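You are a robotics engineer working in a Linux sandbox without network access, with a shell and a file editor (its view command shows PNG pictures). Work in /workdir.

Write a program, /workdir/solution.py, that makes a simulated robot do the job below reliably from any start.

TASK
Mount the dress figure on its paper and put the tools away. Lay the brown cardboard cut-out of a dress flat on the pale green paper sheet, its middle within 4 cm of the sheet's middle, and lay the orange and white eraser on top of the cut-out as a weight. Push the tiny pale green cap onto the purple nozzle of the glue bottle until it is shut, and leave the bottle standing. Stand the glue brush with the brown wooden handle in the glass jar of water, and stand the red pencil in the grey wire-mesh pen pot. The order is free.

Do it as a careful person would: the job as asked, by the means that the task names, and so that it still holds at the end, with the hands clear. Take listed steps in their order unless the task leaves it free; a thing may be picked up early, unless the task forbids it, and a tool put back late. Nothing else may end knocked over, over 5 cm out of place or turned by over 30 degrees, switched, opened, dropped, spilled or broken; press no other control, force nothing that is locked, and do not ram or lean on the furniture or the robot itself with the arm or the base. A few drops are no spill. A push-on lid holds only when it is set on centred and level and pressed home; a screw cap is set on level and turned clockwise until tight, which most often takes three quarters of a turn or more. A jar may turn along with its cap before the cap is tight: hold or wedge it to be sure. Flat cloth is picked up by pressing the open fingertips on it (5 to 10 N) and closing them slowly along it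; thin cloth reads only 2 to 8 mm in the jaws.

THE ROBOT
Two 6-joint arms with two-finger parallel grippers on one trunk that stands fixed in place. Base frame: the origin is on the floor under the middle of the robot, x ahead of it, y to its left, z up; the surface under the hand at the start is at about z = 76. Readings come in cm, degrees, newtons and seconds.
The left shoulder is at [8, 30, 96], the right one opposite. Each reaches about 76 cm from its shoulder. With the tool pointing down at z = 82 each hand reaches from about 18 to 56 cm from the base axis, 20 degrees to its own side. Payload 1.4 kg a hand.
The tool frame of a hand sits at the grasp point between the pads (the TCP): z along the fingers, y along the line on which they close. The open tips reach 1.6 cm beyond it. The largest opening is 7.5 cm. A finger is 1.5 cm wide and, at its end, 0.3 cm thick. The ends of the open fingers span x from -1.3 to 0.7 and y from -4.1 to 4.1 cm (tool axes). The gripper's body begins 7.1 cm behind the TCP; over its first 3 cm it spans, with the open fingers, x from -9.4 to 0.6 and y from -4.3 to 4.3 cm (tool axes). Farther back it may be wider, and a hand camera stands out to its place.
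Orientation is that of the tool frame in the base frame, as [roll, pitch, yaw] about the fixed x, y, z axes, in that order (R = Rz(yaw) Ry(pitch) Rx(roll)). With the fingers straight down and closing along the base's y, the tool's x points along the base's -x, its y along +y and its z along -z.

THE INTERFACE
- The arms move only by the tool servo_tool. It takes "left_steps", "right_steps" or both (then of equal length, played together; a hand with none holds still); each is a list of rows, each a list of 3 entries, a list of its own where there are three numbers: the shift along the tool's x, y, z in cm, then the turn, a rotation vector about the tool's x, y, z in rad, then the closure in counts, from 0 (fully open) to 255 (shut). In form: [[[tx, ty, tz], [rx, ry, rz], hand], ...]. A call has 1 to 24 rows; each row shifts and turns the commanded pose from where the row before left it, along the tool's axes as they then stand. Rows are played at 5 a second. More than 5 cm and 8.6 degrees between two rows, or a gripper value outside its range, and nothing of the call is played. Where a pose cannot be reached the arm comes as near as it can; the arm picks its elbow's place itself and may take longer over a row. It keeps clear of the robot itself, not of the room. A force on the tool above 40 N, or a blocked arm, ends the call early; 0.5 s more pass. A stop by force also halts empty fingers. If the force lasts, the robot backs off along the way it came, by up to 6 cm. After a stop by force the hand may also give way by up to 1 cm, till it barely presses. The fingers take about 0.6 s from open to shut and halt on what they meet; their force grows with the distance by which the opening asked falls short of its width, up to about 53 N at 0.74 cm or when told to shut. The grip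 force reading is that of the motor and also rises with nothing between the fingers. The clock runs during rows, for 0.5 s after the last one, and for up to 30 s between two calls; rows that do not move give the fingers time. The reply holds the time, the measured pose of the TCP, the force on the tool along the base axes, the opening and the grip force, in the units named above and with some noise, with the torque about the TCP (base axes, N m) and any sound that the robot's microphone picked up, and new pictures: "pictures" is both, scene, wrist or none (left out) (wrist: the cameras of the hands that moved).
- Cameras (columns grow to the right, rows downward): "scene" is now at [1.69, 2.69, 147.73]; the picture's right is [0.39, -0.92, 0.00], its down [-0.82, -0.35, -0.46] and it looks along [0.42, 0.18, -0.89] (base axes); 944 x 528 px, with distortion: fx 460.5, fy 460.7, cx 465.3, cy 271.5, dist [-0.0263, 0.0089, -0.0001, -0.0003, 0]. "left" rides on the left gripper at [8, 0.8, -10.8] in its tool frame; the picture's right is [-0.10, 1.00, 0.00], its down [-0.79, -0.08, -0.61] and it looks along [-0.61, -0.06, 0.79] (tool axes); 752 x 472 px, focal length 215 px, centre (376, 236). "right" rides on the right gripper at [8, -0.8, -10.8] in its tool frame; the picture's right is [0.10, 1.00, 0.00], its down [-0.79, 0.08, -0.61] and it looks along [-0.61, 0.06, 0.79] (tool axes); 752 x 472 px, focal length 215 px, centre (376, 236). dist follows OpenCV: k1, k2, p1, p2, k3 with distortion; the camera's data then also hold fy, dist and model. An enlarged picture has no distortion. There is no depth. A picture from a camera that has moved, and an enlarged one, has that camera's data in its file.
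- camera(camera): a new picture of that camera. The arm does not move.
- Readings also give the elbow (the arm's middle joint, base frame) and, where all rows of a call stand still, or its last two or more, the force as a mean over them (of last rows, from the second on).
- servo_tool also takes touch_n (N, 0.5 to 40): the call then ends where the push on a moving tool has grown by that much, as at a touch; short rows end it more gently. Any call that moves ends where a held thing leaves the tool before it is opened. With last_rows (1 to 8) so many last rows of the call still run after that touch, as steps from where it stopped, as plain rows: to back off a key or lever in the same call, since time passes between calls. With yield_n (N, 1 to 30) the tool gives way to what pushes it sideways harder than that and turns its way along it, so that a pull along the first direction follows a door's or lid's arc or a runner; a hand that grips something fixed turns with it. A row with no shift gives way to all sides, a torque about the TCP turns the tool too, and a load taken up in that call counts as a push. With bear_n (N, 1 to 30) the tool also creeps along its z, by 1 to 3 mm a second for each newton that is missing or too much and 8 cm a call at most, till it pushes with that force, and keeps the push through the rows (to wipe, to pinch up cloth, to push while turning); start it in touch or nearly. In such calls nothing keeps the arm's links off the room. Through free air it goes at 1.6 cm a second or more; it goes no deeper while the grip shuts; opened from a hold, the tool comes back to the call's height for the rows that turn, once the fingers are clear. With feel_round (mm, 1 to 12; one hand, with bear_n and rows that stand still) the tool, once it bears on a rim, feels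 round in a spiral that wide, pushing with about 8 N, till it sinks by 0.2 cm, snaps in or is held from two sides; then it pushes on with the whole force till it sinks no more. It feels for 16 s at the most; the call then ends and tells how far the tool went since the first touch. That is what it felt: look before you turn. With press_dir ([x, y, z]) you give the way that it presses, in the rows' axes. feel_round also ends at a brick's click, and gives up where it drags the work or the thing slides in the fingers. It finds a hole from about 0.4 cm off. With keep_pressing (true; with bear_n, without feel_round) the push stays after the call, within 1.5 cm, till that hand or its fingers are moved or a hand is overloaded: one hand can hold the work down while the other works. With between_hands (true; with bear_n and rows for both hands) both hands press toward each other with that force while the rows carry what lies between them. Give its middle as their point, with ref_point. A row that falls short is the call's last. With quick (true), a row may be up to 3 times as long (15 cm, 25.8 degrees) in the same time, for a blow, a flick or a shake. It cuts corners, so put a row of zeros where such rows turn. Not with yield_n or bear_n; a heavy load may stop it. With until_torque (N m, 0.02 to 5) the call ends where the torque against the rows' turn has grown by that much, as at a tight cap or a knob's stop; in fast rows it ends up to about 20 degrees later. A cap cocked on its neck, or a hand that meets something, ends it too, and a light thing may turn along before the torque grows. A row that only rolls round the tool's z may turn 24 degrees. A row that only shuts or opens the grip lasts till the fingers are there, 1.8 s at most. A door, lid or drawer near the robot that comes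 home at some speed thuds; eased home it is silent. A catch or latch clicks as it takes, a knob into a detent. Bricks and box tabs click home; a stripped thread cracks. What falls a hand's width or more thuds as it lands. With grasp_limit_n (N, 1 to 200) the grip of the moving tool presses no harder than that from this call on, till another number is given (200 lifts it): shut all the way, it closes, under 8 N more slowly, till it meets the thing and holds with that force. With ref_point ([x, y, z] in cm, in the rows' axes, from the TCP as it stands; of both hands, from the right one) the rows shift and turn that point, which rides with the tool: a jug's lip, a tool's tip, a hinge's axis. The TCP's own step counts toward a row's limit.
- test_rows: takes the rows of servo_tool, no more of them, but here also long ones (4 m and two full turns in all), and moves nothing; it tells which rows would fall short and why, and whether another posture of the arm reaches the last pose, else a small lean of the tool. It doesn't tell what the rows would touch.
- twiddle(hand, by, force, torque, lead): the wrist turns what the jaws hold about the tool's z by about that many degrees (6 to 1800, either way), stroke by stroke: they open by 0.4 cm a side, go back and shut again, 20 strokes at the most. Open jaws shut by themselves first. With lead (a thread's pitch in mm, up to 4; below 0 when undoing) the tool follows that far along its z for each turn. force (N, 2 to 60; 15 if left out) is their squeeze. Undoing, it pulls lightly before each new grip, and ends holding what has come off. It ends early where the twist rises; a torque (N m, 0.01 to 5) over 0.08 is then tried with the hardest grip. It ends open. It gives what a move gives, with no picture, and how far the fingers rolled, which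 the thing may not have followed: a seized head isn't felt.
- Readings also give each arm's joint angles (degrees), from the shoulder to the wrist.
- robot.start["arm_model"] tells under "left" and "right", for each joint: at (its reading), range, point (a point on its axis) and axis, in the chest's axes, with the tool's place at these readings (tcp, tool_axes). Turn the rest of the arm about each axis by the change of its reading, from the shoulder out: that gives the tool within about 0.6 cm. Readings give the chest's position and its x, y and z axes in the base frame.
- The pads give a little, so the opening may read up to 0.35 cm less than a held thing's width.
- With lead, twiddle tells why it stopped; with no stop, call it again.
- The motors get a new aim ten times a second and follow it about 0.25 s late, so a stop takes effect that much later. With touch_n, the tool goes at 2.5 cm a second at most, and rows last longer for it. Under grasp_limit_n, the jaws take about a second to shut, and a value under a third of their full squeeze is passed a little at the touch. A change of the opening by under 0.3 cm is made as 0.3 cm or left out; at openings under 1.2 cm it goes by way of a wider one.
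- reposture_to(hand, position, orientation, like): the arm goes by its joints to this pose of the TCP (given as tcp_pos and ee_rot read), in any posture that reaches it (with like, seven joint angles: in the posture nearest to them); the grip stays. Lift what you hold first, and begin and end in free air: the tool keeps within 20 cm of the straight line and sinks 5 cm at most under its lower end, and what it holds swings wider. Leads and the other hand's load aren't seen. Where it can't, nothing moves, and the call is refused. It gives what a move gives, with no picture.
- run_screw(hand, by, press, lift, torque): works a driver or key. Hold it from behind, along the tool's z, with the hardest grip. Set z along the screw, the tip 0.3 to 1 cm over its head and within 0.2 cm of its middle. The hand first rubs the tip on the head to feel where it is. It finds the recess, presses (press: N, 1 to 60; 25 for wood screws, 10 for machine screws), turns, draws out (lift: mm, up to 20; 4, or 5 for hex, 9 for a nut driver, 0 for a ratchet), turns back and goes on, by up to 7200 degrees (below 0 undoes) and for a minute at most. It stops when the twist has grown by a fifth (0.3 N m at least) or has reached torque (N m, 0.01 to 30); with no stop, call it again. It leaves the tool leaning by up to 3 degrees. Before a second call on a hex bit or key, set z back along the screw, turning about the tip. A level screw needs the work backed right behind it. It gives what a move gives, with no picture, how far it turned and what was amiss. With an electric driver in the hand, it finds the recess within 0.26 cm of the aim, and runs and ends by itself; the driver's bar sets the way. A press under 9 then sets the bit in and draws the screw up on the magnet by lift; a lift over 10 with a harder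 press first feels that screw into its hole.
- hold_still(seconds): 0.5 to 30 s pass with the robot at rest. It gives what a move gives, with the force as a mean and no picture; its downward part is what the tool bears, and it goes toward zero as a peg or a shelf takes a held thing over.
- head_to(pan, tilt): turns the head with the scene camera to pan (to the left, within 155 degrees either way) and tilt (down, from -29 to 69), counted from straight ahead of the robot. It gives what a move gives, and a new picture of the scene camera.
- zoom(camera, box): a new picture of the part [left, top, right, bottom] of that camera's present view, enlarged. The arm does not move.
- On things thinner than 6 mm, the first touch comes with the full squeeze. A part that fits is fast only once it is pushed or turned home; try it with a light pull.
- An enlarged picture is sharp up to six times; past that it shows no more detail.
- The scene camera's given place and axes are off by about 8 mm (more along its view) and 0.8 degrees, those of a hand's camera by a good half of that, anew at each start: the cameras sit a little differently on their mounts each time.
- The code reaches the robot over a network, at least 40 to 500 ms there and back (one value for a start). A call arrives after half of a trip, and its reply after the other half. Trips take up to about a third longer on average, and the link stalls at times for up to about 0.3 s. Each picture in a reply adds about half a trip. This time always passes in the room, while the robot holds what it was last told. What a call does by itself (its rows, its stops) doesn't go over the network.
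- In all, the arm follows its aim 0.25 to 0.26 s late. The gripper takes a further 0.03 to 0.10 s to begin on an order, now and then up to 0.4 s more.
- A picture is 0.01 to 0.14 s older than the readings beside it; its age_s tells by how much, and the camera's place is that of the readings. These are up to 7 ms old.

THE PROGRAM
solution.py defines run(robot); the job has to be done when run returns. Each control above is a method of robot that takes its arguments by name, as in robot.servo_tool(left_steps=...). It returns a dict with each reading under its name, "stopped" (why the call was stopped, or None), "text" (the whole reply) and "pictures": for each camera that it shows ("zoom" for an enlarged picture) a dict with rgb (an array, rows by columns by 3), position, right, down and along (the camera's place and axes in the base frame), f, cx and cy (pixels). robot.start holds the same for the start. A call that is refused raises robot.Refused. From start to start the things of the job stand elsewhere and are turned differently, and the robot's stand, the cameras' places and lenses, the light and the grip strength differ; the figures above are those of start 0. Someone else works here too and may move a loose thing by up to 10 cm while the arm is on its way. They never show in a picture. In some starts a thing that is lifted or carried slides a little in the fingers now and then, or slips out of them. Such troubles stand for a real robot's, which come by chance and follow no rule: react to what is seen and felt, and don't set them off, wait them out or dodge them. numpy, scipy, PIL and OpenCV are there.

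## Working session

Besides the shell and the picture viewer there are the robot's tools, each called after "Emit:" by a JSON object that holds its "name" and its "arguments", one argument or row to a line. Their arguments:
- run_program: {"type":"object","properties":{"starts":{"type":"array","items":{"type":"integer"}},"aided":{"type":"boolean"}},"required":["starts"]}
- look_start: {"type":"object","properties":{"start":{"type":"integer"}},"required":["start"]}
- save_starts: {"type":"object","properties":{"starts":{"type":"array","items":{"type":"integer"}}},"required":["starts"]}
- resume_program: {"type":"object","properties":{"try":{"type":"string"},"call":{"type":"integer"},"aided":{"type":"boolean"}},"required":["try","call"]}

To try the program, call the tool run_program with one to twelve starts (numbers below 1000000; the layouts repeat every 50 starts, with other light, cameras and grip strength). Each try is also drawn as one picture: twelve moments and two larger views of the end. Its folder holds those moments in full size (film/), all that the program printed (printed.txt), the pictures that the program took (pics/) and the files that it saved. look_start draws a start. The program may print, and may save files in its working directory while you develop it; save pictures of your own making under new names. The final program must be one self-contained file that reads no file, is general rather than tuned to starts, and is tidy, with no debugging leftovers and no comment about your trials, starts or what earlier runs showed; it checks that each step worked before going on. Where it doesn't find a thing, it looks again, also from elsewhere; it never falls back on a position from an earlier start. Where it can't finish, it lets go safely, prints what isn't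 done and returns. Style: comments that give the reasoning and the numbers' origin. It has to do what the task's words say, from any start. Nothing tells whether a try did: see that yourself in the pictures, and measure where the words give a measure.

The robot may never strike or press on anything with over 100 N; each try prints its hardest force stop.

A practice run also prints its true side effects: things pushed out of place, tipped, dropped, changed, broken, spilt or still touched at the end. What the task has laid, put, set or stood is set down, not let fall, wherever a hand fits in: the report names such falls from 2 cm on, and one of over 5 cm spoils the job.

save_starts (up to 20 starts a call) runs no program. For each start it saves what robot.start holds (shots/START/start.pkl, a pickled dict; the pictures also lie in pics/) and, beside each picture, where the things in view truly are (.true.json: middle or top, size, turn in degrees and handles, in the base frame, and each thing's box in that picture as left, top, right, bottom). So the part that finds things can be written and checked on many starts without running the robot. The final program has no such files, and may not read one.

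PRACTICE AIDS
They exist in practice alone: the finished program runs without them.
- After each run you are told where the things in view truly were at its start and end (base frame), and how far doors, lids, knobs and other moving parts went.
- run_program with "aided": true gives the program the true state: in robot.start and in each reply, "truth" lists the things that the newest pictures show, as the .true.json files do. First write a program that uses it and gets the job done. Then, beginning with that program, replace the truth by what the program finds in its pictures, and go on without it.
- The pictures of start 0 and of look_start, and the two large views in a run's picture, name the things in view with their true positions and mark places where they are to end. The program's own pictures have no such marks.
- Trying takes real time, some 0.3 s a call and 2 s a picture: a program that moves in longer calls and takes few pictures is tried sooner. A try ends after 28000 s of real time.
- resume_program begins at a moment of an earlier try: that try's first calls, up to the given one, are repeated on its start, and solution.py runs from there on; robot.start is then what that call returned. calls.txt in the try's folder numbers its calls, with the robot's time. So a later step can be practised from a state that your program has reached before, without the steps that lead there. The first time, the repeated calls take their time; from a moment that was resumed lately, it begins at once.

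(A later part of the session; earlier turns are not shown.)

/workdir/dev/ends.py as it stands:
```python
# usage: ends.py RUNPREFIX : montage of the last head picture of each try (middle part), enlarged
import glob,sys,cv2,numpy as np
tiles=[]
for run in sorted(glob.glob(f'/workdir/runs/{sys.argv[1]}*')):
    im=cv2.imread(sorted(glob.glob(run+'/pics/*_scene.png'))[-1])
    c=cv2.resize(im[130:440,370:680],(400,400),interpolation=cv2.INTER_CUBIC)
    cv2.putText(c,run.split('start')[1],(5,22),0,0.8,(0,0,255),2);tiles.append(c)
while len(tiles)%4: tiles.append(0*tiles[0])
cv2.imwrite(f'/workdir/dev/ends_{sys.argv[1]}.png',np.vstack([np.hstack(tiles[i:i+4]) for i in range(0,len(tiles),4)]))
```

Emit:
{"name": "run_program", "arguments": {
  "starts": [779,627,588,589,590,591,592,593,594,595]
}}

```text
start 779: the program ran to its end; ended at 429 s after 194 calls; force stops 0; side effects: none; picture: runs/072_start779/film.png
truly, at the start (base frame, cm): cardboard dress cut-out middle [21.9, -42.9, 76.2], turned -147.0 degrees; green paper sheet middle [12.0, -21.9, 76.2], its own corners [[14.6, -3.9, 76.1], [-5.7, -25.4, 77.0], [9.6, -39.7, 77.4], [29.9, -18.4, 76.1]], 100% lying open; eraser middle [40.4, -49.0, 76.6], turned -130.0 degrees; glue bottle middle [37.8, -8.1, 82.4], turned -159.0 degrees; glue brush middle [59.8, 1.2, 76.6], turned 61.0 degrees; brush water jar middle [32.0, -26.7, 80.4], turned -57.0 degrees; pencil middle [39.7, 2.6, 76.4], turned 120.0 degrees; pen pot middle [43.7, -36.1, 80.9], turned 39.0 degrees; glue bottle cap middle [30.4, -9.2, 77.1], turned -135.0 degrees; cardboard base middle [63.5, 28.2, 76.5], turned -45.0 degrees; photo frame middle [70.1, -25.5, 76.5], turned -135.0 degrees; masking tape roll middle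 [67.2, -10.6, 76.9], turned -135.0 degrees; printer print key middle [77.2, -47.7, 79.1], slid to -0.0 (shut 0.0, open 0.2); printer cord middle [71.1, -58.9, 76.5]; ruler middle [29.3, -71.8, 76.1], turned -136.0 degrees
truly, at the end (base frame, cm): cardboard dress cut-out middle [15.0, -21.9, 76.2], turned 111.0 degrees; green paper sheet middle [12.0, -21.9, 76.1], its own corners [[14.6, -3.9, 76.1], [-5.7, -25.4, 77.0], [9.6, -39.7, 77.4], [29.9, -18.3, 76.2]], 100% lying open; eraser middle [18.7, -20.8, 76.9], turned 7.0 degrees; glue bottle middle [37.9, -8.2, 82.4], turned -158.0 degrees; glue brush middle [33.9, -25.9, 84.3], turned -159.0 degrees; brush water jar middle [32.0, -26.7, 80.4], turned -57.0 degrees; pencil middle [45.0, -35.0, 83.6], turned 46.0 degrees; pen pot middle [43.7, -36.1, 80.9], turned 40.0 degrees; rolled paper rose middle [4.2, -71.4, 76.6], turned -135.0 degrees; rolled paper rose middle [-1.1, -67.5, 76.6], turned -135.0 degrees; wooden star middle [9.8, -76.5, 76.2], turned -125.0 degrees; ruler middle [29.3, -71.8, 76.1], turned -136.0 degrees; rolled paper rose middle [-0.7, -73.5, 76.6], turned -135.0 degrees; wooden star middle [4.9, -79.4, 76.2], turned -95.0 degrees; glue gun switch middle [33.0, -84.4, 87.0], slid to 0.0 (shut 0.0, open 0.7); glue stick in the gun middle [29.5, -87.9, 87.0], slid to 0.0 (shut 0.0, open 5.2)
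truly, parts that move: printer print key slides from 0 (shut) to 2 (open) mm: -0 at the start, -0 to -0 on the way, -0 at the end; printer power key slides from 0 (shut) to 2 (open) mm: -0 at the start, -0 to -0 on the way, -0 at the end; printer lid turns from 0 (shut) to 105 (open) degrees: -0 at the start, -0 to -0 on the way, -0 at the end; glue gun switch slides from 0 (shut) to 7 (open) mm: 0 at the start, 0 to 0 on the way, 0 at the end; glue stick in the gun slides from 0 (shut) to 52 (open) mm: 0 at the start, 0 to 0 on the way, 0 at the end; glue gun stand turns from 0 (shut) to 95 (open) degrees: 0.2 at the start, 0.2 to 0.2 on the way, 0.2 at the end; glue gun trigger slides from 0 (shut) to 11 (open) mm: -0 at the start, -0 to -0 on the way, -0 at the end
Looking again: the cut-out is not to be seen from above
Done: all five steps are checked.

start 627: the program ran to its end; ended at 432 s after 206 calls; force stops 0; side effects: none; picture: runs/072_start627/film.png
truly, at the start (base frame, cm): cardboard dress cut-out middle [30.3, -36.3, 76.2], turned 142.0 degrees; green paper sheet middle [15.6, -25.4, 76.2], its own corners [[18.2, -7.5, 76.1], [-2.2, -28.9, 77.0], [13.1, -43.3, 77.4], [33.4, -21.9, 76.1]], 100% lying open; eraser middle [37.0, -49.0, 76.6], turned -32.0 degrees; glue bottle middle [30.9, -7.3, 82.4], turned 80.0 degrees; glue brush middle [45.4, 6.5, 76.6], turned -63.0 degrees; brush water jar middle [46.5, -38.7, 80.4], turned -38.0 degrees; pencil middle [53.1, -14.5, 76.4], turned -27.0 degrees; pen pot middle [46.1, -22.9, 80.9], turned -128.0 degrees; glue bottle cap middle [33.9, -12.7, 77.1], turned -135.0 degrees; cardboard base middle [67.0, 24.7, 76.5], turned -45.0 degrees; photo frame middle [73.6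, -29.0, 76.5], turned -135.0 degrees; masking tape roll middle [70.7, -14.1, 76.9], turned -135.0 degrees
truly, at the end (base frame, cm): cardboard dress cut-out middle [17.6, -25.2, 76.2], turned 113.0 degrees; green paper sheet middle [15.6, -25.4, 76.1], its own corners [[18.1, -7.4, 76.1], [-2.2, -28.9, 77.0], [13.2, -43.3, 77.4], [33.4, -21.8, 76.2]], 100% lying open; eraser middle [20.7, -23.4, 76.9], turned 41.0 degrees; glue bottle middle [30.9, -7.2, 82.4], turned 81.0 degrees; glue brush middle [47.9, -37.2, 84.3], turned -131.0 degrees; brush water jar middle [46.5, -38.8, 80.4], turned -38.0 degrees; pencil middle [46.3, -21.4, 83.5], turned -100.0 degrees; pen pot middle [46.1, -22.9, 80.9], turned -127.0 degrees; rolled paper rose middle [2.5, -71.1, 76.6], turned -135.0 degrees; rolled paper rose middle [7.8, -75.0, 76.6], turned -135.0 degrees; wooden star middle [13.3, -80.0, 76.2], turned -125.0 degrees; rolled paper rose middle [2.8, -77.1, 76.6], turned -135.0 degrees; wooden star middle [8.5, -82.9, 76.2], turned -95.0 degrees; ruler middle [32.9, -75.3, 76.1], turned -136.0 degrees; wooden heart middle [18.2, -84.0, 76.2], turned -115.0 degrees; glue gun switch middle [36.6, -87.9, 87.0], slid to 0.0 (shut 0.0, open 0.7)
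truly, parts that move: printer lid turns from 0 (shut) to 105 (open) degrees: -0 at the start, -0 to -0 on the way, -0 at the end; printer print key slides from 0 (shut) to 2 (open) mm: -0 at the start, -0 to -0 on the way, -0 at the end; printer power key slides from 0 (shut) to 2 (open) mm: -0 at the start, -0 to -0 on the way, -0 at the end; glue gun switch slides from 0 (shut) to 7 (open) mm: 0 at the start, 0 to 0 on the way, 0 at the end; glue stick in the gun slides from 0 (shut) to 52 (open) mm: 0 at the start, 0 to 0 on the way, 0 at the end; glue gun stand turns from 0 (shut) to 95 (open) degrees: 0.2 at the start, 0.2 to 0.2 on the way, 0.2 at the end; glue gun trigger slides from 0 (shut) to 11 (open) mm: -0 at the start, -0 to -0 on the way, -0 at the end
Done: all five steps are checked.

start 588: the program ran to its end; ended at 379 s after 167 calls; force stops 0; side effects: none; picture: runs/072_start588/film.png
truly, at the start (base frame, cm): cardboard dress cut-out middle [55.4, -13.6, 76.2], turned -52.0 degrees; green paper sheet middle [34.0, -12.0, 76.2], its own corners [[23.1, 2.6, 76.1], [23.9, -27.0, 77.0], [44.9, -26.3, 77.4], [44.1, 3.1, 76.1]], 100% lying open; eraser middle [69.4, -4.2, 76.6], turned 112.0 degrees; glue bottle middle [46.2, 5.6, 82.4], turned -22.0 degrees; glue brush middle [50.2, 38.7, 76.6], turned -20.0 degrees; brush water jar middle [59.5, 2.2, 80.4], turned -106.0 degrees; pencil middle [40.1, 26.4, 76.4], turned 45.0 degrees; pen pot middle [53.7, 17.4, 80.9], turned -122.0 degrees; glue bottle cap middle [38.0, 10.0, 77.1], turned -90.0 degrees; masking tape roll middle [65.0, 35.0, 76.9], turned -90.0 degrees; rolled paper rose middle [57.0, -53.5, 76.6], turned -90.0 degrees; cardboard base middle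 [34.9, 59.8, 76.5], turned 0.0 degrees; rolled paper rose middle [63.5, -52.5, 76.6], turned -90.0 degrees; rolled paper rose middle [61.5, -57.5, 76.6], turned -90.0 degrees; lake photo middle [56.5, 61.5, 76.1], its own corners [[51.3, 64.1, 76.0], [52.1, 57.7, 76.0], [61.7, 58.9, 76.0], [60.9, 65.3, 76.0]], 100% lying open; photo frame middle [77.6, 26.6, 76.5], turned -90.0 degrees
truly, at the end (base frame, cm): cardboard dress cut-out middle [33.8, -12.6, 76.2], turned -81.0 degrees; green paper sheet middle [34.5, -11.9, 76.2], its own corners [[23.6, 2.6, 76.1], [24.4, -26.9, 77.0], [45.4, -26.2, 77.4], [44.5, 3.2, 76.1]], 100% lying open; eraser middle [34.4, -13.2, 76.9], turned -30.0 degrees; glue bottle middle [46.2, 5.6, 82.4], turned -22.0 degrees; glue brush middle [59.4, 4.7, 85.1], turned -81.0 degrees; brush water jar middle [59.5, 2.2, 80.4], turned -106.0 degrees; pencil middle [54.1, 15.9, 83.6], turned -81.0 degrees; pen pot middle [53.7, 17.4, 80.9], turned -122.0 degrees; cardboard base middle [34.9, 59.8, 76.5], turned 0.0 degrees
truly, parts that move: printer print key slides from 0 (shut) to 2 (open) mm: -0 at the start, -0 to -0 on the way, -0 at the end; glue gun stand turns from 0 (shut) to 95 (open) degrees: 0.2 at the start, 0.2 to 0.2 on the way, 0.2 at the end
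Done: all five steps are checked.

start 589: the program ran to its end; ended at 396 s after 211 calls; force stops 0; side effects: none; picture: runs/072_start589/film.png
truly, at the start (base frame, cm): cardboard dress cut-out middle [45.0, -15.0, 76.2], turned 0.0 degrees; green paper sheet middle [29.0, -12.0, 76.2], its own corners [[18.1, 2.6, 76.1], [18.9, -27.0, 77.0], [39.9, -26.3, 77.4], [39.1, 3.1, 76.1]], 100% lying open; eraser middle [43.0, -1.7, 76.6], turned 43.0 degrees; glue bottle middle [38.8, 14.9, 82.4], turned -51.0 degrees; glue brush middle [38.8, 41.3, 76.6], turned -2.0 degrees; brush water jar middle [61.2, 0.1, 80.4], turned -153.0 degrees; pencil middle [28.5, 28.9, 76.4], turned -37.0 degrees; pen pot middle [52.2, 20.4, 80.9], turned 72.0 degrees; masking tape roll middle [60.0, 35.0, 76.9], turned -90.0 degrees; glue bottle cap middle [33.0, 10.0, 77.1], turned -90.0 degrees; rolled paper rose middle [52.0, -53.5, 76.6], turned -90.0 degrees; rolled paper rose middle [58.5, -52.5, 76.6], turned -90.0 degrees; cardboard base middle [29.9, 59.8, 76.5], turned 0.0 degrees; rolled paper rose middle [56.5, -57.5, 76.6], turned -90.0 degrees; photo frame middle [72.6, 26.6, 76.5], turned -90.0 degrees; lake photo middle [51.5, 61.5, 76.1], its own corners [[46.3, 64.1, 76.0], [47.1, 57.7, 76.0], [56.7, 58.9, 76.0], [55.9, 65.3, 76.0]], 100% lying open
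truly, at the end (base frame, cm): cardboard dress cut-out middle [28.6, -12.2, 76.2], turned -90.0 degrees; green paper sheet middle [29.0, -12.0, 76.2], its own corners [[18.1, 2.5, 76.1], [18.9, -27.1, 77.0], [39.9, -26.3, 77.4], [39.1, 3.1, 76.1]], 100% lying open; eraser middle [28.6, -12.1, 76.9], turned 3.0 degrees; glue bottle middle [38.8, 14.9, 82.4], turned -51.0 degrees; glue brush middle [62.5, 1.7, 84.3], turned -125.0 degrees; brush water jar middle [61.2, 0.1, 80.4], turned -153.0 degrees; pencil middle [53.1, 19.1, 83.6], turned -69.0 degrees; pen pot middle [52.2, 20.4, 80.9], turned 72.0 degrees; cardboard base middle [29.9, 59.8, 76.5], turned 0.0 degrees; lake photo middle [51.5, 61.5, 76.1], its own corners [[46.3, 64.1, 76.0], [47.1, 57.7, 76.0], [56.7, 58.9, 76.0], [55.9, 65.3, 76.0]], 100% lying open
truly, parts that move: glue gun switch slides from 0 (shut) to 7 (open) mm: 0 at the start, 0 to 0 on the way, 0 at the end; glue gun stand turns from 0 (shut) to 95 (open) degrees: 0.2 at the start, 0.2 to 0.2 on the way, 0.2 at the end; printer power key slides from 0 (shut) to 2 (open) mm: -0 at the start, -0 to -0 on the way, -0 at the end; printer print key slides from 0 (shut) to 2 (open) mm: -0 at the start, -0 to -0 on the way, -0 at the end; glue stick in the gun slides from 0 (shut) to 52 (open) mm: 0 at the start, 0 to 0 on the way, 0 at the end
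Looking again: the pencil is not to be seen from above
Looking again: this hold does not take the brush to its place
Done: all five steps are checked.

start 590: the program ran to its end; ended at 286 s after 160 calls; force stops 0; side effects: none; picture: runs/072_start590/film.png
truly, at the start (base frame, cm): cardboard dress cut-out middle [51.1, -17.3, 76.2], turned 169.0 degrees; green paper sheet middle [29.0, -12.0, 76.2], its own corners [[18.1, 2.6, 76.1], [18.9, -27.0, 77.0], [39.9, -26.3, 77.4], [39.1, 3.1, 76.1]], 100% lying open; eraser middle [62.2, -15.9, 76.6], turned 118.0 degrees; glue bottle middle [47.2, 10.3, 82.4], turned 45.0 degrees; glue brush middle [45.2, 37.9, 76.6], turned -162.0 degrees; brush water jar middle [64.8, -0.1, 80.4], turned 143.0 degrees; pencil middle [26.0, 19.8, 76.4], turned 127.0 degrees; pen pot middle [46.4, 20.4, 80.9], turned -45.0 degrees; glue bottle cap middle [33.0, 10.0, 77.1], turned -90.0 degrees; masking tape roll middle [60.0, 35.0, 76.9], turned -90.0 degrees; rolled paper rose middle [52.0, -53.5, 76.6], turned -90.0 degrees; rolled paper rose middle [58.5, -52.5, 76.6], turned -90.0 degrees; cardboard base middle [29.9, 59.8, 76.5], turned 0.0 degrees; rolled paper rose middle [56.5, -57.5, 76.6], turned -90.0 degrees; photo frame middle [72.6, 26.6, 76.5], turned -90.0 degrees; lake photo middle [51.5, 61.5, 76.1], its own corners [[46.3, 64.1, 76.0], [47.1, 57.7, 76.0], [56.7, 58.9, 76.0], [55.9, 65.3, 76.0]], 100% lying open
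truly, at the end (base frame, cm): cardboard dress cut-out middle [29.6, -12.6, 76.2], turned 89.0 degrees; green paper sheet middle [29.0, -12.0, 76.3], its own corners [[18.1, 2.5, 76.1], [18.9, -27.0, 77.3], [39.8, -26.1, 78.8], [39.1, 3.1, 76.1]], 100% lying open; eraser middle [31.5, -12.4, 77.0], turned 0.0 degrees; glue bottle middle [47.1, 10.4, 82.4], turned 45.0 degrees; glue brush middle [65.9, -1.8, 84.3], turned 127.0 degrees; brush water jar middle [64.8, -0.1, 80.4], turned 143.0 degrees; pencil middle [46.9, 18.9, 83.5], turned 112.0 degrees; pen pot middle [46.4, 20.4, 80.9], turned -45.0 degrees; cardboard base middle [29.9, 59.8, 76.5], turned 0.0 degrees; lake photo middle [51.5, 61.5, 76.1], its own corners [[46.3, 64.1, 76.0], [47.1, 57.7, 76.0], [56.7, 58.9, 76.0], [55.9, 65.3, 76.0]], 100% lying open; rolled paper rose middle [52.0, -53.5, 76.6], turned -90.0 degrees
truly, parts that move: glue gun stand turns from 0 (shut) to 95 (open) degrees: 0.2 at the start, 0.2 to 0.2 on the way, 0.2 at the end; glue gun trigger slides from 0 (shut) to 11 (open) mm: -0 at the start, -0 to -0 on the way, -0 at the end; printer power key slides from 0 (shut) to 2 (open) mm: -0 at the start, -0 to -0 on the way, -0 at the end; printer print key slides from 0 (shut) to 2 (open) mm: -0 at the start, -0 to -0 on the way, -0 at the end
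Done: all five steps are checked.

start 591: the program ran to its end; ended at 273 s after 148 calls; force stops 0; side effects: none; picture: runs/072_start591/film.png
truly, at the start (base frame, cm): cardboard dress cut-out middle [48.4, -24.4, 76.2], turned 98.0 degrees; green paper sheet middle [24.0, -12.0, 76.2], its own corners [[13.1, 2.6, 76.1], [13.9, -27.0, 77.0], [34.9, -26.3, 77.4], [34.1, 3.1, 76.1]], 100% lying open; eraser middle [47.9, -12.6, 76.6], turned -80.0 degrees; glue bottle middle [42.7, 11.4, 82.4], turned -164.0 degrees; glue brush middle [43.7, 29.7, 76.6], turned 91.0 degrees; brush water jar middle [39.1, -2.5, 80.4], turned 0.0 degrees; pencil middle [27.2, 30.5, 76.4], turned -157.0 degrees; pen pot middle [59.2, 9.2, 80.9], turned -8.0 degrees; masking tape roll middle [55.0, 35.0, 76.9], turned -90.0 degrees; glue bottle cap middle [28.0, 10.0, 77.1], turned -90.0 degrees; rolled paper rose middle [47.0, -53.5, 76.6], turned -90.0 degrees; rolled paper rose middle [53.5, -52.5, 76.6], turned -90.0 degrees; photo frame middle [67.6, 26.6, 76.5], turned -90.0 degrees; rolled paper rose middle [51.5, -57.5, 76.6], turned -90.0 degrees; wooden star middle [61.0, -52.2, 76.2], turned -80.0 degrees; lake photo middle [46.5, 61.5, 76.1], its own corners [[41.3, 64.1, 76.0], [42.1, 57.7, 76.0], [51.7, 58.9, 76.0], [50.9, 65.3, 76.0]], 100% lying open
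truly, at the end (base frame, cm): cardboard dress cut-out middle [25.9, -11.8, 76.2], turned 120.0 degrees; green paper sheet middle [24.0, -11.9, 76.1], its own corners [[13.1, 2.6, 76.1], [13.9, -26.9, 77.0], [34.9, -26.3, 77.4], [34.1, 3.2, 76.2]], 100% lying open; eraser middle [27.4, -10.9, 76.9], turned 31.0 degrees; glue bottle middle [42.7, 11.4, 82.4], turned -164.0 degrees; glue brush middle [40.7, -3.7, 84.3], turned 143.0 degrees; brush water jar middle [39.1, -2.5, 80.4], turned 0.0 degrees; pencil middle [59.8, 7.8, 83.5], turned 116.0 degrees; pen pot middle [59.2, 9.2, 80.9], turned -8.0 degrees; cardboard base middle [24.9, 59.8, 76.5], turned 0.0 degrees; lake photo middle [46.5, 61.5, 76.1], its own corners [[41.3, 64.1, 76.0], [42.1, 57.7, 76.0], [51.7, 58.9, 76.0], [50.9, 65.3, 76.0]], 100% lying open; rolled paper rose middle [47.0, -53.5, 76.6], turned -90.0 degrees; poppies photo middle [47.5, 71.0, 76.2], its own corners [[43.2, 74.9, 76.0], [42.2, 68.6, 76.0], [51.8, 67.1, 76.0], [52.8, 73.4, 76.0]], 100% lying open; rolled paper rose middle [51.5, -57.5, 76.6], turned -90.0 degrees
truly, parts that move: glue gun stand turns from 0 (shut) to 95 (open) degrees: 0.2 at the start, 0.2 to 0.2 on the way, 0.2 at the end; printer power key slides from 0 (shut) to 2 (open) mm: -0 at the start, -0 to -0 on the way, -0 at the end; printer print key slides from 0 (shut) to 2 (open) mm: -0 at the start, -0 to -0 on the way, -0 at the end; glue gun trigger slides from 0 (shut) to 11 (open) mm: -0 at the start, -0 to -0 on the way, -0 at the end; glue gun switch slides from 0 (shut) to 7 (open) mm: 0 at the start, 0 to 0 on the way, 0 at the end; printer lid turns from 0 (shut) to 105 (open) degrees: -0 at the start, -0 to -0 on the way, -0 at the end
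Done: all five steps are checked.

start 592: the program ran to its end; ended at 405 s after 175 calls; force stops 0; side effects: none; picture: runs/072_start592/film.png
truly, at the start (base frame, cm): cardboard dress cut-out middle [58.5, -19.6, 76.2], turned -93.0 degrees; green paper sheet middle [34.0, -7.0, 76.2], its own corners [[23.1, 7.6, 76.1], [23.9, -22.0, 77.0], [44.9, -21.3, 77.4], [44.1, 8.1, 76.1]], 100% lying open; eraser middle [71.0, 1.5, 76.6], turned -89.0 degrees; glue bottle middle [49.6, 14.6, 82.4], turned 9.0 degrees; glue brush middle [50.8, 36.7, 76.6], turned 76.0 degrees; brush water jar middle [52.0, 4.9, 80.4], turned -57.0 degrees; pencil middle [40.8, 35.4, 76.4], turned -57.0 degrees; pen pot middle [66.3, 14.9, 80.9], turned -70.0 degrees; glue bottle cap middle [38.0, 15.0, 77.1], turned -90.0 degrees; rolled paper rose middle [57.0, -48.5, 76.6], turned -90.0 degrees; masking tape roll middle [65.0, 40.0, 76.9], turned -90.0 degrees; rolled paper rose middle [61.5, -52.5, 76.6], turned -90.0 degrees; cardboard base middle [34.9, 64.8, 76.5], turned 0.0 degrees; wooden star middle [71.0, -47.2, 76.2], turned -80.0 degrees; photo frame middle [77.6, 31.6, 76.5], turned -90.0 degrees; lake photo middle [56.5, 66.5, 76.1], its own corners [[51.3, 69.1, 76.0], [52.1, 62.7, 76.0], [61.7, 63.9, 76.0], [60.9, 70.3, 76.0]], 100% lying open
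truly, at the end (base frame, cm): cardboard dress cut-out middle [34.8, -7.6, 76.2], turned -59.0 degrees; green paper sheet middle [34.0, -7.0, 76.1], its own corners [[23.1, 7.6, 76.1], [23.9, -22.0, 77.0], [44.9, -21.3, 77.4], [44.1, 8.1, 76.1]], 100% lying open; eraser middle [34.4, -7.7, 76.9], turned 51.0 degrees; glue bottle middle [49.6, 14.6, 82.4], turned 9.0 degrees; glue brush middle [54.1, 5.7, 84.6], turned -161.0 degrees; brush water jar middle [52.0, 4.9, 80.4], turned -57.0 degrees; pencil middle [67.6, 14.1, 83.5], turned 143.0 degrees; pen pot middle [66.3, 14.9, 80.9], turned -70.0 degrees; cardboard base middle [34.9, 64.8, 76.5], turned 0.0 degrees
truly, parts that move: glue gun stand turns from 0 (shut) to 95 (open) degrees: 0.2 at the start, 0.2 to 0.2 on the way, 0.2 at the end; glue gun switch slides from 0 (shut) to 7 (open) mm: 0 at the start, 0 to 0 on the way, 0 at the end; glue stick in the gun slides from 0 (shut) to 52 (open) mm: 0 at the start, 0 to 0 on the way, 0 at the end; printer print key slides from 0 (shut) to 2 (open) mm: -0 at the start, -0 to -0 on the way, -0 at the end; printer power key slides from 0 (shut) to 2 (open) mm: -0 at the start, -0 to -0 on the way, -0 at the end; printer lid turns from 0 (shut) to 105 (open) degrees: -0 at the start, -0 to -0 on the way, -0 at the end
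Done: all five steps are checked.

start 593: the program ran to its end; ended at 302 s after 153 calls; force stops 0; side effects: none; picture: runs/072_start593/film.png
truly, at the start (base frame, cm): cardboard dress cut-out middle [50.6, -24.4, 76.2], turned -69.0 degrees; green paper sheet middle [29.0, -12.0, 76.2], its own corners [[18.1, 2.6, 76.1], [18.9, -27.0, 77.0], [39.9, -26.3, 77.4], [39.1, 3.1, 76.1]], 100% lying open; eraser middle [63.5, -10.7, 76.6], turned 93.0 degrees; glue bottle middle [43.5, 6.6, 82.4], turned 140.0 degrees; glue brush middle [44.4, 38.7, 76.6], turned -150.0 degrees; brush water jar middle [54.1, -3.7, 80.4], turned -14.0 degrees; pencil middle [26.4, 20.0, 76.4], turned -4.0 degrees; pen pot middle [56.4, 14.5, 80.9], turned 156.0 degrees; glue bottle cap middle [33.0, 10.0, 77.1], turned -90.0 degrees; masking tape roll middle [60.0, 35.0, 76.9], turned -90.0 degrees; rolled paper rose middle [52.0, -53.5, 76.6], turned -90.0 degrees; rolled paper rose middle [58.5, -52.5, 76.6], turned -90.0 degrees; cardboard base middle [29.9, 59.8, 76.5], turned 0.0 degrees; rolled paper rose middle [56.5, -57.5, 76.6], turned -90.0 degrees; photo frame middle [72.6, 26.6, 76.5], turned -90.0 degrees; lake photo middle [51.5, 61.5, 76.1], its own corners [[46.3, 64.1, 76.0], [47.1, 57.7, 76.0], [56.7, 58.9, 76.0], [55.9, 65.3, 76.0]], 100% lying open
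truly, at the end (base frame, cm): cardboard dress cut-out middle [28.5, -12.3, 76.2], turned -90.0 degrees; green paper sheet middle [28.9, -12.0, 76.1], its own corners [[18.0, 2.5, 76.1], [18.8, -27.0, 77.0], [39.8, -26.4, 77.4], [39.0, 3.1, 76.1]], 100% lying open; eraser middle [26.6, -12.2, 76.9], turned 164.0 degrees; glue bottle middle [43.5, 6.6, 82.4], turned 140.0 degrees; glue brush middle [54.9, -5.6, 84.3], turned 107.0 degrees; brush water jar middle [54.1, -3.7, 80.4], turned -14.0 degrees; pencil middle [57.1, 13.0, 83.6], turned -74.0 degrees; pen pot middle [56.4, 14.5, 80.9], turned 156.0 degrees; cardboard base middle [29.9, 59.8, 76.5], turned 0.0 degrees; lake photo middle [51.5, 61.5, 76.1], its own corners [[46.3, 64.1, 76.0], [47.1, 57.7, 76.0], [56.7, 58.9, 76.0], [55.9, 65.3, 76.0]], 100% lying open; rolled paper rose middle [52.0, -53.5, 76.6], turned -90.0 degrees
truly, parts that move: glue gun switch slides from 0 (shut) to 7 (open) mm: 0 at the start, 0 to 0 on the way, 0 at the end; glue gun stand turns from 0 (shut) to 95 (open) degrees: 0.2 at the start, 0.2 to 0.2 on the way, 0.2 at the end; glue gun trigger slides from 0 (shut) to 11 (open) mm: -0 at the start, -0 to -0 on the way, -0 at the end; printer print key slides from 0 (shut) to 2 (open) mm: -0 at the start, -0 to -0 on the way, -0 at the end; printer power key slides from 0 (shut) to 2 (open) mm: -0 at the start, -0 to -0 on the way, -0 at the end
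Done: all five steps are checked.

start 594: the program ran to its end; ended at 346 s after 163 calls; force stops 0; side effects: none; picture: runs/072_start594/film.png
truly, at the start (base frame, cm): cardboard dress cut-out middle [48.4, -19.1, 76.2], turned 165.0 degrees; green paper sheet middle [29.0, -7.0, 76.2], its own corners [[18.1, 7.6, 76.1], [18.9, -22.0, 77.0], [39.9, -21.3, 77.4], [39.1, 8.1, 76.1]], 100% lying open; eraser middle [59.4, -5.0, 76.6], turned 110.0 degrees; glue bottle middle [44.6, 10.1, 82.4], turned -178.0 degrees; glue brush middle [35.8, 39.8, 76.6], turned -27.0 degrees; brush water jar middle [53.0, 4.3, 80.4], turned 34.0 degrees; pencil middle [53.0, 25.8, 76.4], turned 14.0 degrees; pen pot middle [54.0, 17.5, 80.9], turned 82.0 degrees; glue bottle cap middle [33.0, 15.0, 77.1], turned -90.0 degrees; rolled paper rose middle [52.0, -48.5, 76.6], turned -90.0 degrees; masking tape roll middle [60.0, 40.0, 76.9], turned -90.0 degrees; rolled paper rose middle [56.5, -52.5, 76.6], turned -90.0 degrees; wooden star middle [66.0, -47.2, 76.2], turned -80.0 degrees; photo frame middle [72.6, 31.6, 76.5], turned -90.0 degrees; wooden star middle [64.6, -52.6, 76.2], turned -50.0 degrees; cardboard base middle [29.9, 64.8, 76.5], turned 0.0 degrees
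truly, at the end (base frame, cm): cardboard dress cut-out middle [28.9, -7.6, 76.2], turned 89.0 degrees; green paper sheet middle [28.7, -7.0, 76.2], its own corners [[17.9, 7.6, 76.1], [18.6, -22.0, 77.0], [39.6, -21.4, 77.4], [38.9, 8.0, 76.1]], 100% lying open; eraser middle [28.7, -6.3, 76.9], turned 120.0 degrees; glue bottle middle [44.6, 10.1, 82.4], turned -178.0 degrees; glue brush middle [52.7, 6.8, 85.2], turned -70.0 degrees; brush water jar middle [53.0, 4.3, 80.4], turned 34.0 degrees; pencil middle [54.8, 16.0, 83.6], turned -72.0 degrees; pen pot middle [54.0, 17.5, 80.9], turned 82.0 degrees; cardboard base middle [29.9, 64.8, 76.5], turned 0.0 degrees; lake photo middle [51.5, 66.5, 76.1], its own corners [[46.3, 69.1, 76.0], [47.1, 62.7, 76.0], [56.7, 63.9, 76.0], [55.9, 70.3, 76.0]], 100% lying open
truly, parts that move: glue gun switch slides from 0 (shut) to 7 (open) mm: 0 at the start, 0 to 0 on the way, 0 at the end; glue gun stand turns from 0 (shut) to 95 (open) degrees: 0.2 at the start, 0.2 to 0.2 on the way, 0.2 at the end; glue stick in the gun slides from 0 (shut) to 52 (open) mm: 0 at the start, 0 to 0 on the way, 0 at the end; printer power key slides from 0 (shut) to 2 (open) mm: -0 at the start, -0 to -0 on the way, -0 at the end; printer print key slides from 0 (shut) to 2 (open) mm: -0 at the start, -0 to -0 on the way, -0 at the end
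Done: all five steps are checked.

start 595: the program ran to its end; ended at 305 s after 154 calls; force stops 0; side effects: none; picture: runs/072_start595/film.png
truly, at the start (base frame, cm): cardboard dress cut-out middle [51.8, -12.4, 76.2], turned -77.0 degrees; green paper sheet middle [24.0, -7.0, 76.2], its own corners [[13.1, 7.6, 76.1], [13.9, -22.0, 77.0], [34.9, -21.3, 77.4], [34.1, 8.1, 76.1]], 100% lying open; eraser middle [59.0, -3.2, 76.6], turned -12.0 degrees; glue bottle middle [46.4, 13.0, 82.4], turned -4.0 degrees; glue brush middle [43.5, 26.6, 76.6], turned -93.0 degrees; brush water jar middle [44.4, 4.9, 80.4], turned -59.0 degrees; pencil middle [29.9, 34.2, 76.4], turned 13.0 degrees; pen pot middle [56.1, 13.4, 80.9], turned 115.0 degrees; masking tape roll middle [55.0, 40.0, 76.9], turned -90.0 degrees; glue bottle cap middle [28.0, 15.0, 77.1], turned -90.0 degrees; rolled paper rose middle [47.0, -48.5, 76.6], turned -90.0 degrees; rolled paper rose middle [53.5, -47.5, 76.6], turned -90.0 degrees; rolled paper rose middle [51.5, -52.5, 76.6], turned -90.0 degrees; photo frame middle [67.6, 31.6, 76.5], turned -90.0 degrees; wooden star middle [59.6, -52.6, 76.2], turned -50.0 degrees; ruler middle [71.5, -30.0, 76.1], turned -91.0 degrees
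truly, at the end (base frame, cm): cardboard dress cut-out middle [25.6, -6.9, 76.2], turned 59.0 degrees; green paper sheet middle [24.2, -6.6, 76.1], its own corners [[13.5, 8.1, 76.1], [14.0, -21.5, 77.0], [34.9, -21.0, 77.4], [34.5, 8.4, 76.1]], 100% lying open; eraser middle [24.8, -6.7, 76.9], turned 136.0 degrees; glue bottle middle [46.4, 13.0, 82.4], turned -4.0 degrees; glue brush middle [44.8, 2.9, 84.3], turned 105.0 degrees; brush water jar middle [44.4, 4.9, 80.4], turned -60.0 degrees; pencil middle [56.3, 11.8, 83.6], turned -79.0 degrees; pen pot middle [56.1, 13.4, 80.9], turned 115.0 degrees; cardboard base middle [24.9, 64.8, 76.5], turned 0.0 degrees; lake photo middle [46.5, 66.5, 76.1], its own corners [[41.3, 69.1, 76.0], [42.1, 62.7, 76.0], [51.7, 63.9, 76.0], [50.9, 70.3, 76.0]], 100% lying open; rolled paper rose middle [47.0, -48.5, 76.6], turned -90.0 degrees; poppies photo middle [47.5, 76.0, 76.2], its own corners [[43.2, 79.9, 76.0], [42.2, 73.6, 76.0], [51.8, 72.1, 76.0], [52.8, 78.4, 76.0]], 100% lying open; rolled paper rose middle [51.5, -52.5, 76.6], turned -90.0 degrees
truly, parts that move: glue gun switch slides from 0 (shut) to 7 (open) mm: 0 at the start, 0 to 0 on the way, 0 at the end; glue gun stand turns from 0 (shut) to 95 (open) degrees: 0.2 at the start, 0.2 to 0.2 on the way, 0.2 at the end; glue gun trigger slides from 0 (shut) to 11 (open) mm: -0 at the start, -0 to -0 on the way, -0 at the end; glue stick in the gun slides from 0 (shut) to 52 (open) mm: 0 at the start, 0 to 0 on the way, 0 at the end; printer print key slides from 0 (shut) to 2 (open) mm: -0 at the start, -0 to -0 on the way, -0 at the end; printer power key slides from 0 (shut) to 2 (open) mm: -0 at the start, -0 to -0 on the way, -0 at the end; printer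 lid turns from 0 (shut) to 105 (open) degrees: -0 at the start, -0 to -0 on the way, -0 at the end
Done: all five steps are checked.
```

```bash
cd /workdir; python3 dev/ends.py 072; ls runs/072_start590/film runs/072_start590/pics | head -80
```

```text
runs/072_start590/film:
00_0s.png
01_30s.png
02_57s.png
03_74s.png
04_88s.png
05_105s.png
06_133s.png
07_158s.png
08_191s.png
09_219s.png
10_256s.png
11_286s.png

runs/072_start590/pics:
000_left.json
000_left.png
000_right.json
000_right.png
000_scene.json
000_scene.png
003_left.json
003_left.png
004_right.json
004_right.png
007_left.json
007_left.png
008_right.json
008_right.png
012_left.json
012_left.png
013_right.json
013_right.png
015_left.json
015_left.png
016_right.json
016_right.png
019_left.json
019_left.png
020_right.json
020_right.png
023_scene.json
023_scene.png
032_right.json
032_right.png
043_scene.json
043_scene.png
046_scene.json
046_scene.png
054_scene.json
054_scene.png
059_right.json
059_right.png
060_zoom.json
060_zoom.png
073_right.json
073_right.png
077_scene.json
077_scene.png
084_scene.json
084_scene.png
089_left.json
089_left.png
090_zoom.json
090_zoom.png
099_left.json
099_left.png
100_zoom.json
100_zoom.png
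105_left.json
105_left.png
106_zoom.json
106_zoom.png
116_scene.json
116_scene.png
120_left.json
120_left.png
132_left.json
132_left.png
133_zoom.json
```

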